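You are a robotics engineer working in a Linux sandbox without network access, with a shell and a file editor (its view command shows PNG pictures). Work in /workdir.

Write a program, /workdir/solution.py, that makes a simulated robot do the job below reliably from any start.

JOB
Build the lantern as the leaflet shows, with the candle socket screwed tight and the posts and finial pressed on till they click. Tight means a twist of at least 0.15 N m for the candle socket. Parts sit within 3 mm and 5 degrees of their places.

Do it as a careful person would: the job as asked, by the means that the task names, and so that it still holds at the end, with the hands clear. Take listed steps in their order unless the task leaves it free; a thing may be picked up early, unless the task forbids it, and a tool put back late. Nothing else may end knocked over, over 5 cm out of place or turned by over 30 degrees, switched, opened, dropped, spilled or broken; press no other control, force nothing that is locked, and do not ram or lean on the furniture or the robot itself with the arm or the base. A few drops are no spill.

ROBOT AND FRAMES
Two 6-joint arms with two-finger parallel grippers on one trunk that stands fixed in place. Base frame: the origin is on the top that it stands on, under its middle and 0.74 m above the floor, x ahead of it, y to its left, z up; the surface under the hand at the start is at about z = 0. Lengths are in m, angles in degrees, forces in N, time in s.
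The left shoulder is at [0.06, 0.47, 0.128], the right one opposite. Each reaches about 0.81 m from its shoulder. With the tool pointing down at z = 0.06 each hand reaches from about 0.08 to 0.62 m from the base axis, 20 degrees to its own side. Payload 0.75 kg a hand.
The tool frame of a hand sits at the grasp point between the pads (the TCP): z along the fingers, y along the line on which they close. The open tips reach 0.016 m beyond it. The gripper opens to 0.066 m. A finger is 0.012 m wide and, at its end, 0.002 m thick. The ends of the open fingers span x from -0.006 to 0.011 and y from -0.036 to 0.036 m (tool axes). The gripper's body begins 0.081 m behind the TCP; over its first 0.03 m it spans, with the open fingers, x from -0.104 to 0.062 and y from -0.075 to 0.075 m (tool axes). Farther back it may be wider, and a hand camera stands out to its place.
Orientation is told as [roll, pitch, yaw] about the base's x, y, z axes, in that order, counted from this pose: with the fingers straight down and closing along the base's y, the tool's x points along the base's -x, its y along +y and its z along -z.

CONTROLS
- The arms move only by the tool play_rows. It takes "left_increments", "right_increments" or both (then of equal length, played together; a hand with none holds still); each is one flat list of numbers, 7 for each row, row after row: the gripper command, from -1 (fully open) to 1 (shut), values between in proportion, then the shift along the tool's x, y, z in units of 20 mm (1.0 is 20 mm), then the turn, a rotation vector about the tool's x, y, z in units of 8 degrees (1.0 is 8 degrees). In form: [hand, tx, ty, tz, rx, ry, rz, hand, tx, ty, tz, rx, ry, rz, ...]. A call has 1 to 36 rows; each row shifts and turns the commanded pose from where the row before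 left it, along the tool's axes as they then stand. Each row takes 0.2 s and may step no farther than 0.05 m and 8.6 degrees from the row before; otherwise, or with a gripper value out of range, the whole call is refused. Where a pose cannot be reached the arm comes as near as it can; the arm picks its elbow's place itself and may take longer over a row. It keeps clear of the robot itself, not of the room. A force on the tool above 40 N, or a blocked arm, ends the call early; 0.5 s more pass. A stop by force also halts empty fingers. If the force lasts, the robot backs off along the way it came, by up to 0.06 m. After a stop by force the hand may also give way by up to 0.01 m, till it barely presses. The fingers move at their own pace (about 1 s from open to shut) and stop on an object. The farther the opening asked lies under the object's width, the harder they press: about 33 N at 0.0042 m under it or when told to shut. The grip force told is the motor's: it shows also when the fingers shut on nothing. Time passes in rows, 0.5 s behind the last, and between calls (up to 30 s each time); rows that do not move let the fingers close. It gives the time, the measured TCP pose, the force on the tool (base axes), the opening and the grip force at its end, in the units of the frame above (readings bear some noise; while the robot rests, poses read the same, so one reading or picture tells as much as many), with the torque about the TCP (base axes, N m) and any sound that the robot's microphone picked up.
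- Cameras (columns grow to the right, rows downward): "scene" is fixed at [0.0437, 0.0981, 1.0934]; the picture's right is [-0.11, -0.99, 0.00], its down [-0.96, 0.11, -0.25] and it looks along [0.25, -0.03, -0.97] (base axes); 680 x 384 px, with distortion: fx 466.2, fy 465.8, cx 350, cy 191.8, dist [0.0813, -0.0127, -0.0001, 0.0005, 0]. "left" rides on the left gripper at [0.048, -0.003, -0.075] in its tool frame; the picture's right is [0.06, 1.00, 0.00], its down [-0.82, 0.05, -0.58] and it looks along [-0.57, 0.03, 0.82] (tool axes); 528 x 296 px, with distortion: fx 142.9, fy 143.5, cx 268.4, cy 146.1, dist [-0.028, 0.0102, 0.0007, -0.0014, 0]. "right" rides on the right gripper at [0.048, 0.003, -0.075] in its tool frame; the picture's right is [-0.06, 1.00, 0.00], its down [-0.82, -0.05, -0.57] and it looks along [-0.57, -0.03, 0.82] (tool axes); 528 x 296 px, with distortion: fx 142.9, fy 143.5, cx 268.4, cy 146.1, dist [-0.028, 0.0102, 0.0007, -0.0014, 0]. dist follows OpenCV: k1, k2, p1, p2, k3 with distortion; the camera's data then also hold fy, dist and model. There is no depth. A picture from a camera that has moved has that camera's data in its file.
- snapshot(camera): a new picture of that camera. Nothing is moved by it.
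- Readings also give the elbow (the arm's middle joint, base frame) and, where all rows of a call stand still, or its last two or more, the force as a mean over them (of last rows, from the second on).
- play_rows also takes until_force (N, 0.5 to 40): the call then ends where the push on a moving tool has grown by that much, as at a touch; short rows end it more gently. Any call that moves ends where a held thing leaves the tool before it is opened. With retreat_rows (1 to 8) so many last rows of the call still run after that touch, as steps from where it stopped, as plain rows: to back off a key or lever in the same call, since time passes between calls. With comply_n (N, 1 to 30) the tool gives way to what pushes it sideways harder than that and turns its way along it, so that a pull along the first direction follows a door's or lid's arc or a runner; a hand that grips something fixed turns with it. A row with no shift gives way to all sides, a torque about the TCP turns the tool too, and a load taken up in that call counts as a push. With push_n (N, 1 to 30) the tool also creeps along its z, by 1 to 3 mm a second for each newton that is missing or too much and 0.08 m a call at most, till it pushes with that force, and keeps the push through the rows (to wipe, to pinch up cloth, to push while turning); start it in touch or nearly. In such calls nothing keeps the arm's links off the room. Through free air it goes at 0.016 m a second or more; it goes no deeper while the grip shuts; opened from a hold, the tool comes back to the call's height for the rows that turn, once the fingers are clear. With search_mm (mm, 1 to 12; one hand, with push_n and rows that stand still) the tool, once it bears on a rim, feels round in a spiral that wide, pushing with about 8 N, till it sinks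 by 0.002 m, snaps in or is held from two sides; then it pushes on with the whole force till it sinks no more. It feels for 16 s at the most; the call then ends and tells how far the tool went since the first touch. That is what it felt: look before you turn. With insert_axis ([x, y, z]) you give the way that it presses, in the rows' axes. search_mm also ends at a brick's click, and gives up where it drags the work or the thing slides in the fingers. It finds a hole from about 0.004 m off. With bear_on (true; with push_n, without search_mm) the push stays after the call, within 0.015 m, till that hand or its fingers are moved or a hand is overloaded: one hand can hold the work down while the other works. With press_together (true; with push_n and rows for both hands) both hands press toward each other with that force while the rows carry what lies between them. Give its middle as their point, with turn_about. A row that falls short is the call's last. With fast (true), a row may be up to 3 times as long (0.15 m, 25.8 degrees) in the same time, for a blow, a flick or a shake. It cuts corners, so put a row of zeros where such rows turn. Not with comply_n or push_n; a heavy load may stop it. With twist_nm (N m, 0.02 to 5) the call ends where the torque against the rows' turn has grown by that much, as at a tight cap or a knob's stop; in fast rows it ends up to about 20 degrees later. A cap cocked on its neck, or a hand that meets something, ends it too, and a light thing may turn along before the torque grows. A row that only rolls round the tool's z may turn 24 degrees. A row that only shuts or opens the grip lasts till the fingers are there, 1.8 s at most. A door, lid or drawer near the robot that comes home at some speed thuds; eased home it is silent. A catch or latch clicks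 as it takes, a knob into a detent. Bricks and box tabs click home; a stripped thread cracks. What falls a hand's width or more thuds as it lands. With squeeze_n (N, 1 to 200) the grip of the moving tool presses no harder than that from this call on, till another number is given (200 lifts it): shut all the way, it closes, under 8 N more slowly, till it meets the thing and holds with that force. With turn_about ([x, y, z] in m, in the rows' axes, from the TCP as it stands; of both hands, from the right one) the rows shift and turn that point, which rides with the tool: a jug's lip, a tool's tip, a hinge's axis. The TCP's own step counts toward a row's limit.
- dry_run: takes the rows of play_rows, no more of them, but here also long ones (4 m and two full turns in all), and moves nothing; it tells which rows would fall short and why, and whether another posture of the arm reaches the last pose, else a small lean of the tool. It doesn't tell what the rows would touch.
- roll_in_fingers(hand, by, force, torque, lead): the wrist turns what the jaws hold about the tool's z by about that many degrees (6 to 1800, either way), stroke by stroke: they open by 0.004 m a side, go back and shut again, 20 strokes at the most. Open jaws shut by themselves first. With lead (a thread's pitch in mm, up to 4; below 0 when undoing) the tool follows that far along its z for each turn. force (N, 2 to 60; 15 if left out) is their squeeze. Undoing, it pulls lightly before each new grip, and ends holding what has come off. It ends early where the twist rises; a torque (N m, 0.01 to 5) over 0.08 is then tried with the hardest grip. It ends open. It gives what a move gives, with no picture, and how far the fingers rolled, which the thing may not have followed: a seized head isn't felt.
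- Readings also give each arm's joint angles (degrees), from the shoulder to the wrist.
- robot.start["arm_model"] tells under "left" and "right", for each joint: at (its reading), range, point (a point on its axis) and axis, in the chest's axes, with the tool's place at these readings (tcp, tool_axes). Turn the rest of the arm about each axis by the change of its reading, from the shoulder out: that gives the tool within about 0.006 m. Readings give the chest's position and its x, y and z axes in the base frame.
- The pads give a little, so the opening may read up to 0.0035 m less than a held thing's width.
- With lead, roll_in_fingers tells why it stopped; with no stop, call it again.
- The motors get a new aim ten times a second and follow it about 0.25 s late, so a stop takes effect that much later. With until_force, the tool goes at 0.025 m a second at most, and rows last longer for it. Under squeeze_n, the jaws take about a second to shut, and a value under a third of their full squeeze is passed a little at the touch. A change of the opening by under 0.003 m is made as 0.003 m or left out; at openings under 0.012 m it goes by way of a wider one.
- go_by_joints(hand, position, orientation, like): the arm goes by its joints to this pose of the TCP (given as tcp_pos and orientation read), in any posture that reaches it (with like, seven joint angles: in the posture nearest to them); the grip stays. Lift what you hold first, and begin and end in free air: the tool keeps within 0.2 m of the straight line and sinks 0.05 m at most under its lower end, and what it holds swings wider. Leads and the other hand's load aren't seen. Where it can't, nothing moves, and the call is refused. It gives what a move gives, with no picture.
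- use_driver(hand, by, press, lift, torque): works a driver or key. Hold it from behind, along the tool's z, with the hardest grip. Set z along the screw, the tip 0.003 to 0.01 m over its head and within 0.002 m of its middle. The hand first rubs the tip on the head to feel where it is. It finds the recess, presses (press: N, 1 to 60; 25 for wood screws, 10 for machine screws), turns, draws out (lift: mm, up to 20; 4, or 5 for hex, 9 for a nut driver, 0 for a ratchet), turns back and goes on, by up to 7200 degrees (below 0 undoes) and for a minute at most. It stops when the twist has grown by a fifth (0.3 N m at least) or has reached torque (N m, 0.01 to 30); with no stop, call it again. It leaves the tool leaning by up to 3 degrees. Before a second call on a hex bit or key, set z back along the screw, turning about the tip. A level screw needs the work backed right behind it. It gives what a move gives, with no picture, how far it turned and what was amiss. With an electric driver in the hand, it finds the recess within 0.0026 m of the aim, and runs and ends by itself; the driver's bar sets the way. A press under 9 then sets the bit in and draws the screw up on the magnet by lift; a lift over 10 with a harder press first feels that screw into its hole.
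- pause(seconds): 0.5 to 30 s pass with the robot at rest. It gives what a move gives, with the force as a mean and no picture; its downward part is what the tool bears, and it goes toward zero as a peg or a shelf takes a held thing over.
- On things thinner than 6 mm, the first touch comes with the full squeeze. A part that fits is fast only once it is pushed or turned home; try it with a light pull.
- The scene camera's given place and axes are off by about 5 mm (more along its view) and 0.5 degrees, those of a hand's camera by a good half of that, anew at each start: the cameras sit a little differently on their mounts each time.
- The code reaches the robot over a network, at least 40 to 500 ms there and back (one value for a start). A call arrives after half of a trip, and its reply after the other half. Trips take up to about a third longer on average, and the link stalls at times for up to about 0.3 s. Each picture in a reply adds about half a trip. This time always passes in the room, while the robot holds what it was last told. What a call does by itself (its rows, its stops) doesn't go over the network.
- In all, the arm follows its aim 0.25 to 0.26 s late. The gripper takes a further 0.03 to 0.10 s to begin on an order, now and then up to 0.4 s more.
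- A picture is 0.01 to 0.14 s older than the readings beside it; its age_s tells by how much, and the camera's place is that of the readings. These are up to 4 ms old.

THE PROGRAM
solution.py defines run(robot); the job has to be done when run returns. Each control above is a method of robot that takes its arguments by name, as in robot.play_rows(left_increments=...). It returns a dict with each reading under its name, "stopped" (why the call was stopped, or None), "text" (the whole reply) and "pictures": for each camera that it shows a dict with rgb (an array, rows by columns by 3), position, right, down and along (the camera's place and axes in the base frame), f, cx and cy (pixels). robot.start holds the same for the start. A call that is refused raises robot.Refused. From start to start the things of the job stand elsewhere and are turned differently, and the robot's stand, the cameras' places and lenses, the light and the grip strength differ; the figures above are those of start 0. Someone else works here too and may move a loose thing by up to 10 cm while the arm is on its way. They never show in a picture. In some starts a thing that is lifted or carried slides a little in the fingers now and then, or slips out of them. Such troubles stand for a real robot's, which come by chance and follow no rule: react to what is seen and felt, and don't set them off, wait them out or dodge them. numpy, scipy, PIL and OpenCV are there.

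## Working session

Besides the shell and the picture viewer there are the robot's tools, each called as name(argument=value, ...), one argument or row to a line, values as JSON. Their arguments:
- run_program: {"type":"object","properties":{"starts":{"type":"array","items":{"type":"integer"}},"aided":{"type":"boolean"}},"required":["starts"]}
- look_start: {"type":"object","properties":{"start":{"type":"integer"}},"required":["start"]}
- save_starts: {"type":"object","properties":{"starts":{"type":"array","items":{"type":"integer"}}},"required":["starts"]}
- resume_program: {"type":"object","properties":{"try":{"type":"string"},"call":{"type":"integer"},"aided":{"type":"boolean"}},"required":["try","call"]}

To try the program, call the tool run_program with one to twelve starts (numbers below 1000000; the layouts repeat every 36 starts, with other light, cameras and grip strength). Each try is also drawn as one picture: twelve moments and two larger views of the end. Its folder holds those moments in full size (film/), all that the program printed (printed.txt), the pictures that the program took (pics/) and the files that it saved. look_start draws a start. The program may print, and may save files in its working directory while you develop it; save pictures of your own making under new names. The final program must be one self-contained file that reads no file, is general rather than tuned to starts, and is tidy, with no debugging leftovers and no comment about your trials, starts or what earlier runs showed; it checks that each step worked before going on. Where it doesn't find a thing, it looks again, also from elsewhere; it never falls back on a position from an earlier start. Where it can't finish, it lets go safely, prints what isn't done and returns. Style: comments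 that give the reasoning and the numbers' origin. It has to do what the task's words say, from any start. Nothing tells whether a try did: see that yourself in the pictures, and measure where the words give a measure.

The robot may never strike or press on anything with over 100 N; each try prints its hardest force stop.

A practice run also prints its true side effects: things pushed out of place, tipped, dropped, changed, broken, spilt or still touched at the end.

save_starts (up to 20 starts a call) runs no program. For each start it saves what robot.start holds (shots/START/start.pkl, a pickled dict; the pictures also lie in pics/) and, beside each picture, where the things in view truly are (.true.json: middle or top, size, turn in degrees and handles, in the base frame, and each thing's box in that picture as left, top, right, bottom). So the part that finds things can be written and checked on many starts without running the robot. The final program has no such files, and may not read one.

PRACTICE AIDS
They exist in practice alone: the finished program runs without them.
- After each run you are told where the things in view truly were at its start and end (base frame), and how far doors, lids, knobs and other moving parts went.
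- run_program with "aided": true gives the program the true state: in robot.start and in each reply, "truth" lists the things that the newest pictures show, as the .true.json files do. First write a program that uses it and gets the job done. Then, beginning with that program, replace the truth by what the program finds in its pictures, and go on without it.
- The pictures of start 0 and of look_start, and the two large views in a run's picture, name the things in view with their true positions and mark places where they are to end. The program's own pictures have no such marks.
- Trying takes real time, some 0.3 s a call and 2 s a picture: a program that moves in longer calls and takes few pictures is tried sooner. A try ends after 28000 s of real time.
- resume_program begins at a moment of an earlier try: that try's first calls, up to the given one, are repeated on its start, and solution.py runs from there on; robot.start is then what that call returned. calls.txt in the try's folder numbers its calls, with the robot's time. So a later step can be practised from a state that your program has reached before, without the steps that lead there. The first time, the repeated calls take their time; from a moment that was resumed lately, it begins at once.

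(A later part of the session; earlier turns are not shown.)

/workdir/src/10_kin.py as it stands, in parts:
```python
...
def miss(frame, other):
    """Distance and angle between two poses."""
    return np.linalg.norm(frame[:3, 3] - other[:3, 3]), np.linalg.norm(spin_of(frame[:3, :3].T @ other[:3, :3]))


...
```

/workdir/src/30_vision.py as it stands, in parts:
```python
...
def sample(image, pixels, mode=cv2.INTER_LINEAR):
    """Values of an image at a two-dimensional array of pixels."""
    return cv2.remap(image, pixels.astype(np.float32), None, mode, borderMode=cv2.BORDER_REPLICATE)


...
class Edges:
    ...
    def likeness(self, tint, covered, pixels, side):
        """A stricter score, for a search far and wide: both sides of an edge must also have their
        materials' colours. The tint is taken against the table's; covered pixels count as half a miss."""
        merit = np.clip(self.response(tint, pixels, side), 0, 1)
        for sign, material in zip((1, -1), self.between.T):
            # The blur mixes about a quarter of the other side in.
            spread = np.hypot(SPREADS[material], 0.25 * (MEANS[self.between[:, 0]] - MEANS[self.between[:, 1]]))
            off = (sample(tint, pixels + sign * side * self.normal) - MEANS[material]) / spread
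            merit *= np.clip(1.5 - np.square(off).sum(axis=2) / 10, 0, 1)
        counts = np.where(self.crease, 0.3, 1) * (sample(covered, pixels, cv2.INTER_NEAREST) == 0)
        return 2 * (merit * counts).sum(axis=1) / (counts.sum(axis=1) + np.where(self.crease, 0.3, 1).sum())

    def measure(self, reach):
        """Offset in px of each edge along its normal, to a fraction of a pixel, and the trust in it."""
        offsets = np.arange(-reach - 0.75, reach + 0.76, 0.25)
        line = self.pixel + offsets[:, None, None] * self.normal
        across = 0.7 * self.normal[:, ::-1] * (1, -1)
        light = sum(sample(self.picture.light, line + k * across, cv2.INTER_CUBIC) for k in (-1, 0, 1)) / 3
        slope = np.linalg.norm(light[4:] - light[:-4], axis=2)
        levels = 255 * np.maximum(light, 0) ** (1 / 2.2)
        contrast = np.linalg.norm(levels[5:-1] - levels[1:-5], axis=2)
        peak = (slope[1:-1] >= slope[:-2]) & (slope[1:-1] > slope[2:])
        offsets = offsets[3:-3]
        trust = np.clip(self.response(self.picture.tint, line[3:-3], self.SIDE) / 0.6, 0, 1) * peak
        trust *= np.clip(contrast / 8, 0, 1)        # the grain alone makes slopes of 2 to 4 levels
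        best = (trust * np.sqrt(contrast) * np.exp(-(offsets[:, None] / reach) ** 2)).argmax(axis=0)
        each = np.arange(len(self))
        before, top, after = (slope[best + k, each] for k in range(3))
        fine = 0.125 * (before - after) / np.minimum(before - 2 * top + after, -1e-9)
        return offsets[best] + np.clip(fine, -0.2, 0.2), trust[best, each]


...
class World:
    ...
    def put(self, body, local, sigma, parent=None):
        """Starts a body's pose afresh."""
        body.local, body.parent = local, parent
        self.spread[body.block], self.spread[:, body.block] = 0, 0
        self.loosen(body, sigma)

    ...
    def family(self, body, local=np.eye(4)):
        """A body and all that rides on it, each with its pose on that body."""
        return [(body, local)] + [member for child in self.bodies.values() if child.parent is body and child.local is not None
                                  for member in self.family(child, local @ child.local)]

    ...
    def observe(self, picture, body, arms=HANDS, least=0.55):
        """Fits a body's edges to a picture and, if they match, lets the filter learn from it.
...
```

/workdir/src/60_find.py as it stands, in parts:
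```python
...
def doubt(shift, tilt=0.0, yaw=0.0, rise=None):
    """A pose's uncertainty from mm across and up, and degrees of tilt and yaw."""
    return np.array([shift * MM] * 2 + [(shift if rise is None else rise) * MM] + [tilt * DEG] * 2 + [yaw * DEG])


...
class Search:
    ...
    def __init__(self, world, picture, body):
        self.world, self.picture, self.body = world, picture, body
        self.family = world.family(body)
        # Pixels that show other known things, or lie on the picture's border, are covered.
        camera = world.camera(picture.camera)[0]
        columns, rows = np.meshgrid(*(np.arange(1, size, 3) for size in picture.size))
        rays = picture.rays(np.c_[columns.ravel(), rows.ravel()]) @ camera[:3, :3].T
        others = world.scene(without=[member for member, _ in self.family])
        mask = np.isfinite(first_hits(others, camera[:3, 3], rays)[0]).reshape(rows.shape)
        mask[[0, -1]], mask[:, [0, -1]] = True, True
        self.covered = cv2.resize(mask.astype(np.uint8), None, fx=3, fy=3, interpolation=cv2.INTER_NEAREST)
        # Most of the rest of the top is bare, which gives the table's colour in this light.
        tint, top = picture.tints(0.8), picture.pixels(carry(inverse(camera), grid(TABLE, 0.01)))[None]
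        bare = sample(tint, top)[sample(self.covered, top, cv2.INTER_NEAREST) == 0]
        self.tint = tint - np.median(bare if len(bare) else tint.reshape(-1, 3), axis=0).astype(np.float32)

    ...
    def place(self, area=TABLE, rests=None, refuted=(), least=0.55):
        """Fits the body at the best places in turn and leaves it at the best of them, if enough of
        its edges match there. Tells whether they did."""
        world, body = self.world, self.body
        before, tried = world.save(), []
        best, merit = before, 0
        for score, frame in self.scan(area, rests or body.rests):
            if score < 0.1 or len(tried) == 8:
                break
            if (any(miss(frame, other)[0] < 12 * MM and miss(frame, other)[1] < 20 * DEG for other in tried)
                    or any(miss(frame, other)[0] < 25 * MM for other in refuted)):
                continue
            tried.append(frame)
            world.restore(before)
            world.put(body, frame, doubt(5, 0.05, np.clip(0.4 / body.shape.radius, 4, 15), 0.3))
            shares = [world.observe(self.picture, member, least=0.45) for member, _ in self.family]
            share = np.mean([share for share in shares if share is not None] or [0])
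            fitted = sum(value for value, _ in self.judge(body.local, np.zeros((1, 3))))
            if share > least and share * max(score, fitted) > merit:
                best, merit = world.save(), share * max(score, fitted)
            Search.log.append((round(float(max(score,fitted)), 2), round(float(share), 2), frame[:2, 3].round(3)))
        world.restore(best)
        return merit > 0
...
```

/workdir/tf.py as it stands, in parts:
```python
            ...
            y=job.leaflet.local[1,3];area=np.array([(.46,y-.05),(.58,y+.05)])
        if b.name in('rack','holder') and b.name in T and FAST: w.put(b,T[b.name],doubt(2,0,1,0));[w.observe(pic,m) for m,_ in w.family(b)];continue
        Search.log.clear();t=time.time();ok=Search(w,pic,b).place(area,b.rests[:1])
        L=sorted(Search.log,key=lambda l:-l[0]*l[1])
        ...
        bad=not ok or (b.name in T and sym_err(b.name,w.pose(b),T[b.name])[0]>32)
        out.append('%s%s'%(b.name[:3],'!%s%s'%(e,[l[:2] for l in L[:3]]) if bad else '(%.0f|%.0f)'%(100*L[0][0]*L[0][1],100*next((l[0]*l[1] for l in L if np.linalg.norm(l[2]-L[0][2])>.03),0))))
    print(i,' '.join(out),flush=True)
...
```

View /workdir/v/a.png

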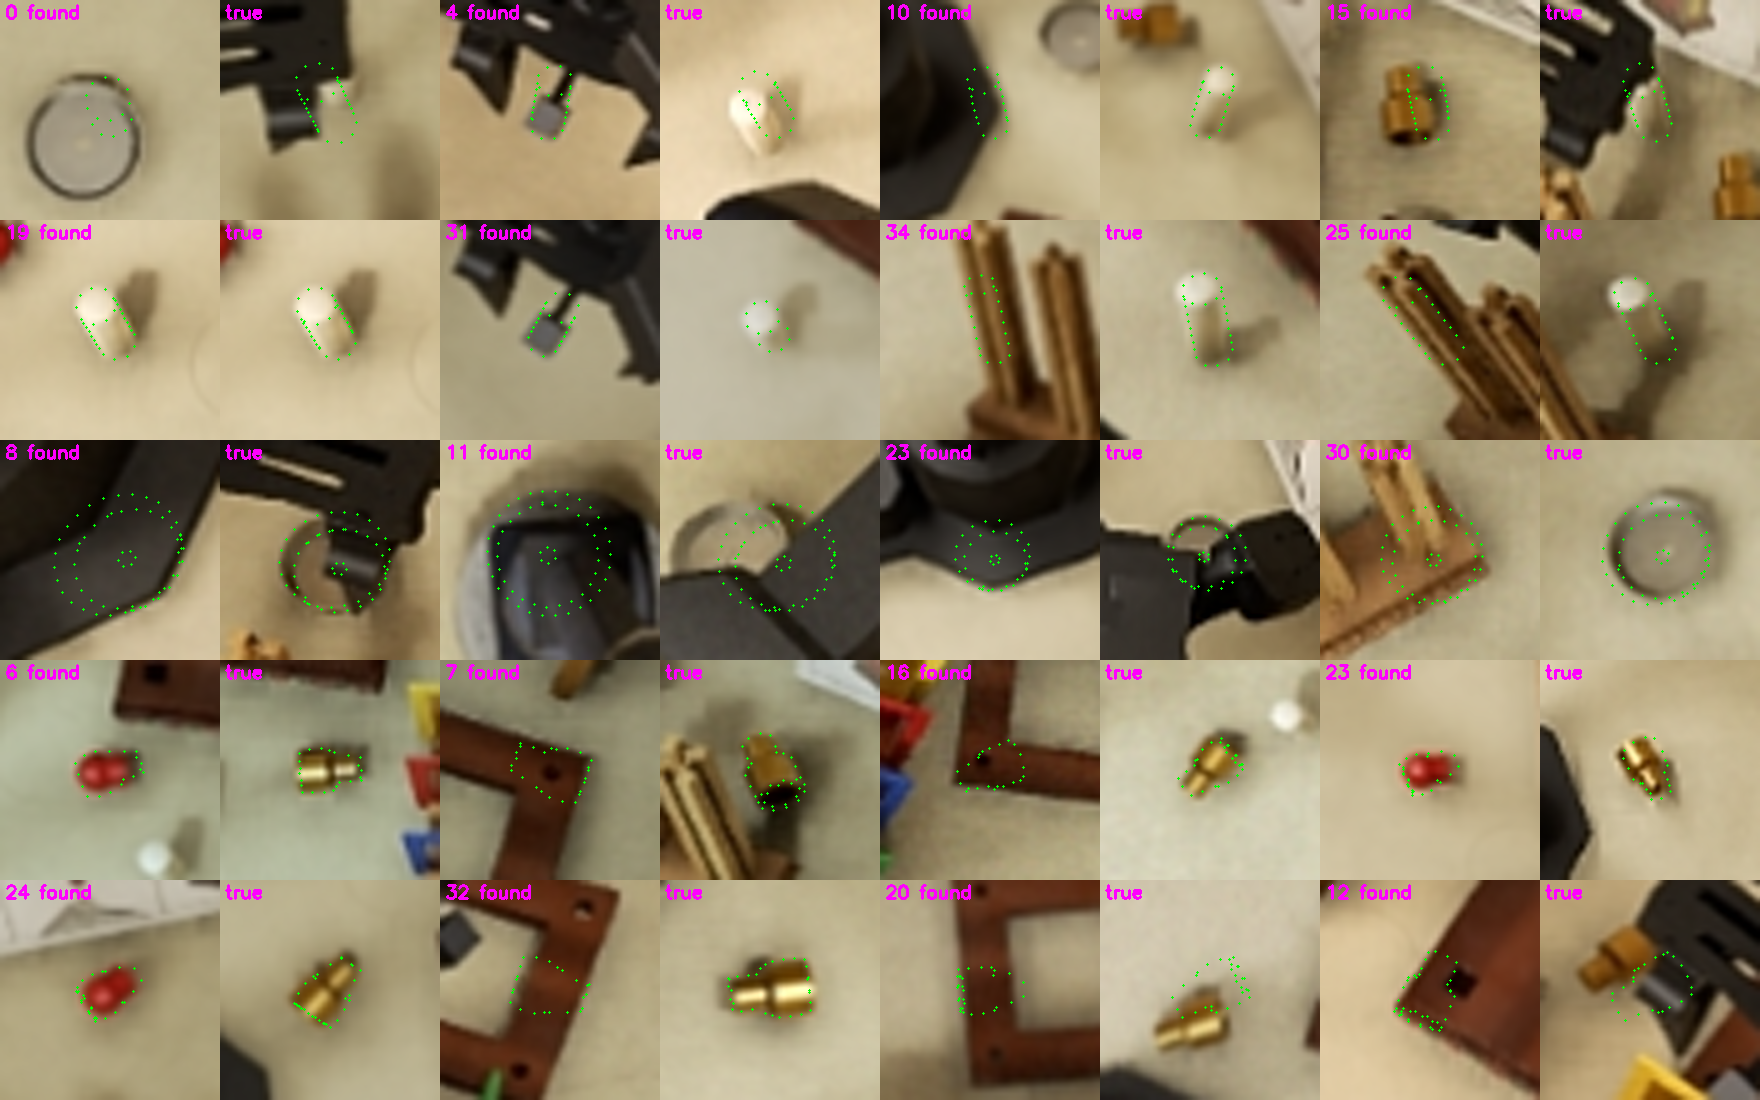

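```bash
cd /workdir; python3 - <<'E'
p='src/30_vision.py';s=open(p).read()
old=s[s.index("        counts = np.where(self.crease, 0.3, 1) * (sample(covered"):s.index("    def measure(self")]
s=s.replace(old,'''        counts = np.where(self.crease, 0.3, 1)
        return (merit * (sample(covered, pixels, cv2.INTER_NEAREST) == 0)) @ counts / counts.sum()

''')
s=s.replace("covered pixels count as half a miss.","covered pixels count as a miss.")
open(p,'w').write(s)
p='src/60_find.py';s=open(p).read()
s=s.replace('''        self.covered = cv2.resize(mask.astype(np.uint8), None, fx=3, fy=3, interpolation=cv2.INTER_NEAREST)
''','''        mask = cv2.resize(mask.astype(np.uint8), None, fx=3, fy=3, interpolation=cv2.INTER_NEAREST)
        self.covered = cv2.dilate(mask, np.ones((5, 5), np.uint8))
''').replace("score < 0.1 or","score < 0.07 or").replace("max(score, fitted)","fitted").replace("max(score,fitted)","fitted")
open(p,'w').write(s)
p='tf.py';s=open(p).read()
s=s.replace("w.put(b,T[b.name],doubt(2,0,1,0));[w.observe(pic,m) for m,_ in w.family(b)];continue","w.put(b,T[b.name],doubt(8,0,1,0));[w.observe(pic,m) for m,_ in w.family(b)];continue").replace("place(area,b.rests[:1])","place(area,b.rests[:1],least=.4 if b is job.shelves else .55)")
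s=s.replace("[l[:2] for l in L[:3]]","[l[:2] for l in L[:1]]")
open(p,'w').write(s)
E
(FAST=1 python3 tf.py $(seq 0 17) > f1.txt &  FAST=1 python3 tf.py $(seq 18 35) > f2.txt; wait); cat f1.txt f2.txt
```

```text
0 lea(23|7) she(5|0) bas(54|6) fra(19|4) roo!none[(0.24, 0.29)] fin(45|24) soc!none[(0.17, 0.43)] dis(83|83) can!571mm 0d[(0.57, 0.6)]
1 lea(17|4) she(9|0) bas(71|10) fra!none[(0.09, 0.23)] roo(39|9) fin!664mm 4d[(0.17, 0.74)] soc(26|16) dis(25|24) can(87|27)
2 lea(26|0) she(17|0) bas(70|67) fra(16|2) roo(51|10) fin!none[] soc(71|25) dis(48|24) can(65|18)
3 lea(21|10) she(14|0) bas(57|13) fra(75|6) roo(53|13) fin(55|42) soc(44|28) dis(69|29) can(57|33)
4 lea(5|5) she(6|4) bas(74|29) fra(7|1) roo(61|0) fin!none[(0.16, 0.48)] soc(46|26) dis(67|19) can!286mm 0d[(0.55, 0.68)]
5 lea(60|0) she(21|0) bas!442mm 22d[(0.2, 0.7)] fra!none[(0.09, 0.23)] roo(68|0) fin(36|24) soc!89mm 136d[(0.45, 0.83)] dis(62|37) can(70|32)
6 lea(36|17) she(23|0) bas(72|19) fra(68|6) roo(58|15) fin(45|31) soc(19|14) dis(64|30) can(70|23)
7 lea(34|0) she(10|0) bas(63|29) fra(82|8) roo(69|36) fin(56|0) soc(40|21) dis(73|34) can(68|26)
8 lea(6|4) she(12|0) bas(72|69) fra(52|48) roo(39|9) fin(56|32) soc(50|30) dis!260mm 0d[(0.5, 0.56)] can!225mm 0d[(0.29, 0.9)]
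9 lea(13|5) she(10|0) bas(57|11) fra(30|10) roo(73|12) fin(60|49) soc(48|37) dis(69|21) can(51|9)
10 lea(38|13) she(13|0) bas(38|15) fra(45|4) roo(36|12) fin(48|44) soc(42|29) dis(70|24) can(50|13)
11 lea(9|6) she(16|0) bas(64|13) fra(23|7) roo(68|16) fin(45|33) soc(58|28) dis!712mm 0d[(0.44, 0.74)] can(77|39)
12 lea(11|0) she!none[] bas(71|9) fra!none[(0.07, 0.12)] roo(53|10) fin(64|36) soc!717mm 84d[(0.48, 0.49)] dis(80|31) can(57|31)
13 lea(17|10) she(4|0) bas!38mm 0d[(0.54, 0.97)] fra(23|22) roo(76|20) fin!34mm 1d[(0.53, 0.93)] soc!33mm 22d[(0.52, 0.79)] dis!34mm 0d[(0.86, 0.95)] can(74|16)
14 lea(38|36) she(7|0) bas(52|13) fra(44|3) roo!none[(0.26, 0.46)] fin!284mm 52d[(0.11, 0.8)] soc(45|41) dis(72|25) can!591mm 0d[(0.37, 0.73)]
15 lea(10|9) she(9|0) bas(69|9) fra(11|2) roo!none[(0.21, 0.36)] fin(49|39) soc(55|25) dis(72|27) can!621mm 0d[(0.5, 0.7)]
16 lea(36|7) she(17|0) bas(57|18) fra(68|5) roo(60|12) fin(60|46) soc(28|24) dis(68|23) can!712mm 0d[(0.64, 0.55)]
17 lea(19|9) she(17|0) bas(69|22) fra(14|3) roo(64|6) fin(57|35) soc(42|22) dis!257mm 0d[(0.37, 0.55)] can(80|23)
18 lea(10|4) she(12|0) bas(60|12) fra(38|3) roo(61|10) fin(49|0) soc(45|18) dis(68|23) can(37|21)
19 lea(10|4) she(7|0) bas(59|9) fra!none[] roo(55|10) fin(52|33) soc(46|28) dis(80|58) can(52|23)
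20 lea(49|15) she(20|0) bas(56|17) fra(63|62) roo(48|34) fin(41|37) soc(31|18) dis!291mm 0d[(0.52, 0.6)] can!470mm 0d[(0.57, 0.45)]
21 lea(7|2) she(6|0) bas!35mm 1d[(0.65, 0.77)] fra!34mm 0d[(0.21, 0.88)] roo(48|10) fin(49|36) soc!43mm 117d[(0.38, 0.64)] dis!34mm 0d[(0.68, 0.93)] can!39mm 0d[(0.7, 0.88)]
22 lea(10|8) she(8|0) bas(64|3) fra(7|1) roo(61|0) fin(58|38) soc(49|25) dis(58|19) can(56|16)
23 lea(20|17) she(19|0) bas(54|14) fra(51|4) roo(58|0) fin(53|53) soc(43|29) dis!213mm 0d[(0.46, 0.7)] can!316mm 0d[(0.4, 0.89)]
24 lea(56|18) she(14|0) bas(59|17) fra(69|4) roo(58|22) fin(45|42) soc(29|24) dis(43|39) can(79|29)
25 lea(23|8) she(13|0) bas(60|16) fra(68|6) roo(59|20) fin(60|45) soc(48|36) dis(81|37) can(37|30)
26 lea(39|0) she(22|0) bas(69|30) fra(37|10) roo(36|10) fin(54|37) soc(67|39) dis(76|32) can(80|19)
27 lea(14|6) she(10|0) bas(57|7) fra(35|6) roo(43|10) fin(50|27) soc(58|35) dis(65|25) can(61|29)
28 lea(9|3) she(11|0) bas(79|10) fra!none[] roo(73|0) fin(63|36) soc(55|12) dis(73|23) can(33|31)
29 lea(9|8) she!none[] bas(54|20) fra(47|4) roo(31|11) fin(57|36) soc(46|23) dis(66|27) can(84|47)
30 lea(14|4) she(4|0) bas(63|62) fra!none[(0.09, 0.11)] roo(69|19) fin(48|41) soc(52|36) dis(58|45) can(77|32)
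31 lea(20|7) she(14|0) bas(61|20) fra(29|5) roo(73|10) fin(56|42) soc(51|35) dis(75|18) can(40|12)
32 lea(18|4) she(11|0) bas(50|24) fra(46|42) roo(59|6) fin(38|23) soc(23|14) dis(73|20) can(44|40)
33 lea(17|14) she!none[] bas(66|31) fra(37|3) roo(66|55) fin(55|0) soc(65|29) dis(85|25) can(86|33)
34 lea(57|22) she(15|0) bas(64|16) fra(49|4) roo(56|13) fin(51|0) soc(40|31) dis(62|29) can(55|35)
35 lea(31|27) she(4|0) bas(61|5) fra(58|7) roo(74|74) fin(58|32) soc(33|18) dis(76|24) can(84|31)
```

```bash
cd /workdir; ls; wc -l src/*.py; cat build.py
```

```text
__pycache__
build.py
cal1.pkl
cal1.py
cal2.py
cal3.py
cal4.py
dev_env.py
f1.txt
f2.txt
fd.py
feas.py
fitdims.py
geo0.py
lib0.py
lk.py
mont.py
pal.py
pics
reach.py
rect.py
runs
shots
solution.py
src
start0
t1.py
t10.py
t11.py
t12.py
t13.py
t14.py
t15.py
t16.py
t2.py
t3.py
t4.py
t5.py
t6.py
t7.py
t8.py
t9.py
tf.py
tf2.py
tr.py
up.py
v
vis0.py
vv.pkl
  178 src/10_kin.py
  286 src/20_shapes.py
  423 src/30_vision.py
  258 src/40_motion.py
  152 src/50_plan.py
   95 src/60_find.py
  127 src/70_job.py
   75 src/dev.py
  101 src/exp.py
   19 src/hyst.py
   18 src/wide.py
 1732 total
import glob,sys
parts=sorted(glob.glob('/workdir/src/[0-9]*.py'))+['/workdir/src/%s.py'%a for a in sys.argv[1:]]
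s='\n\n'.join(open(p).read().strip('\n')+'\n' for p in parts)
compile(s,'solution.py','exec');open('/workdir/solution.py','w').write(s);print(len(s.splitlines()),'lines')
```

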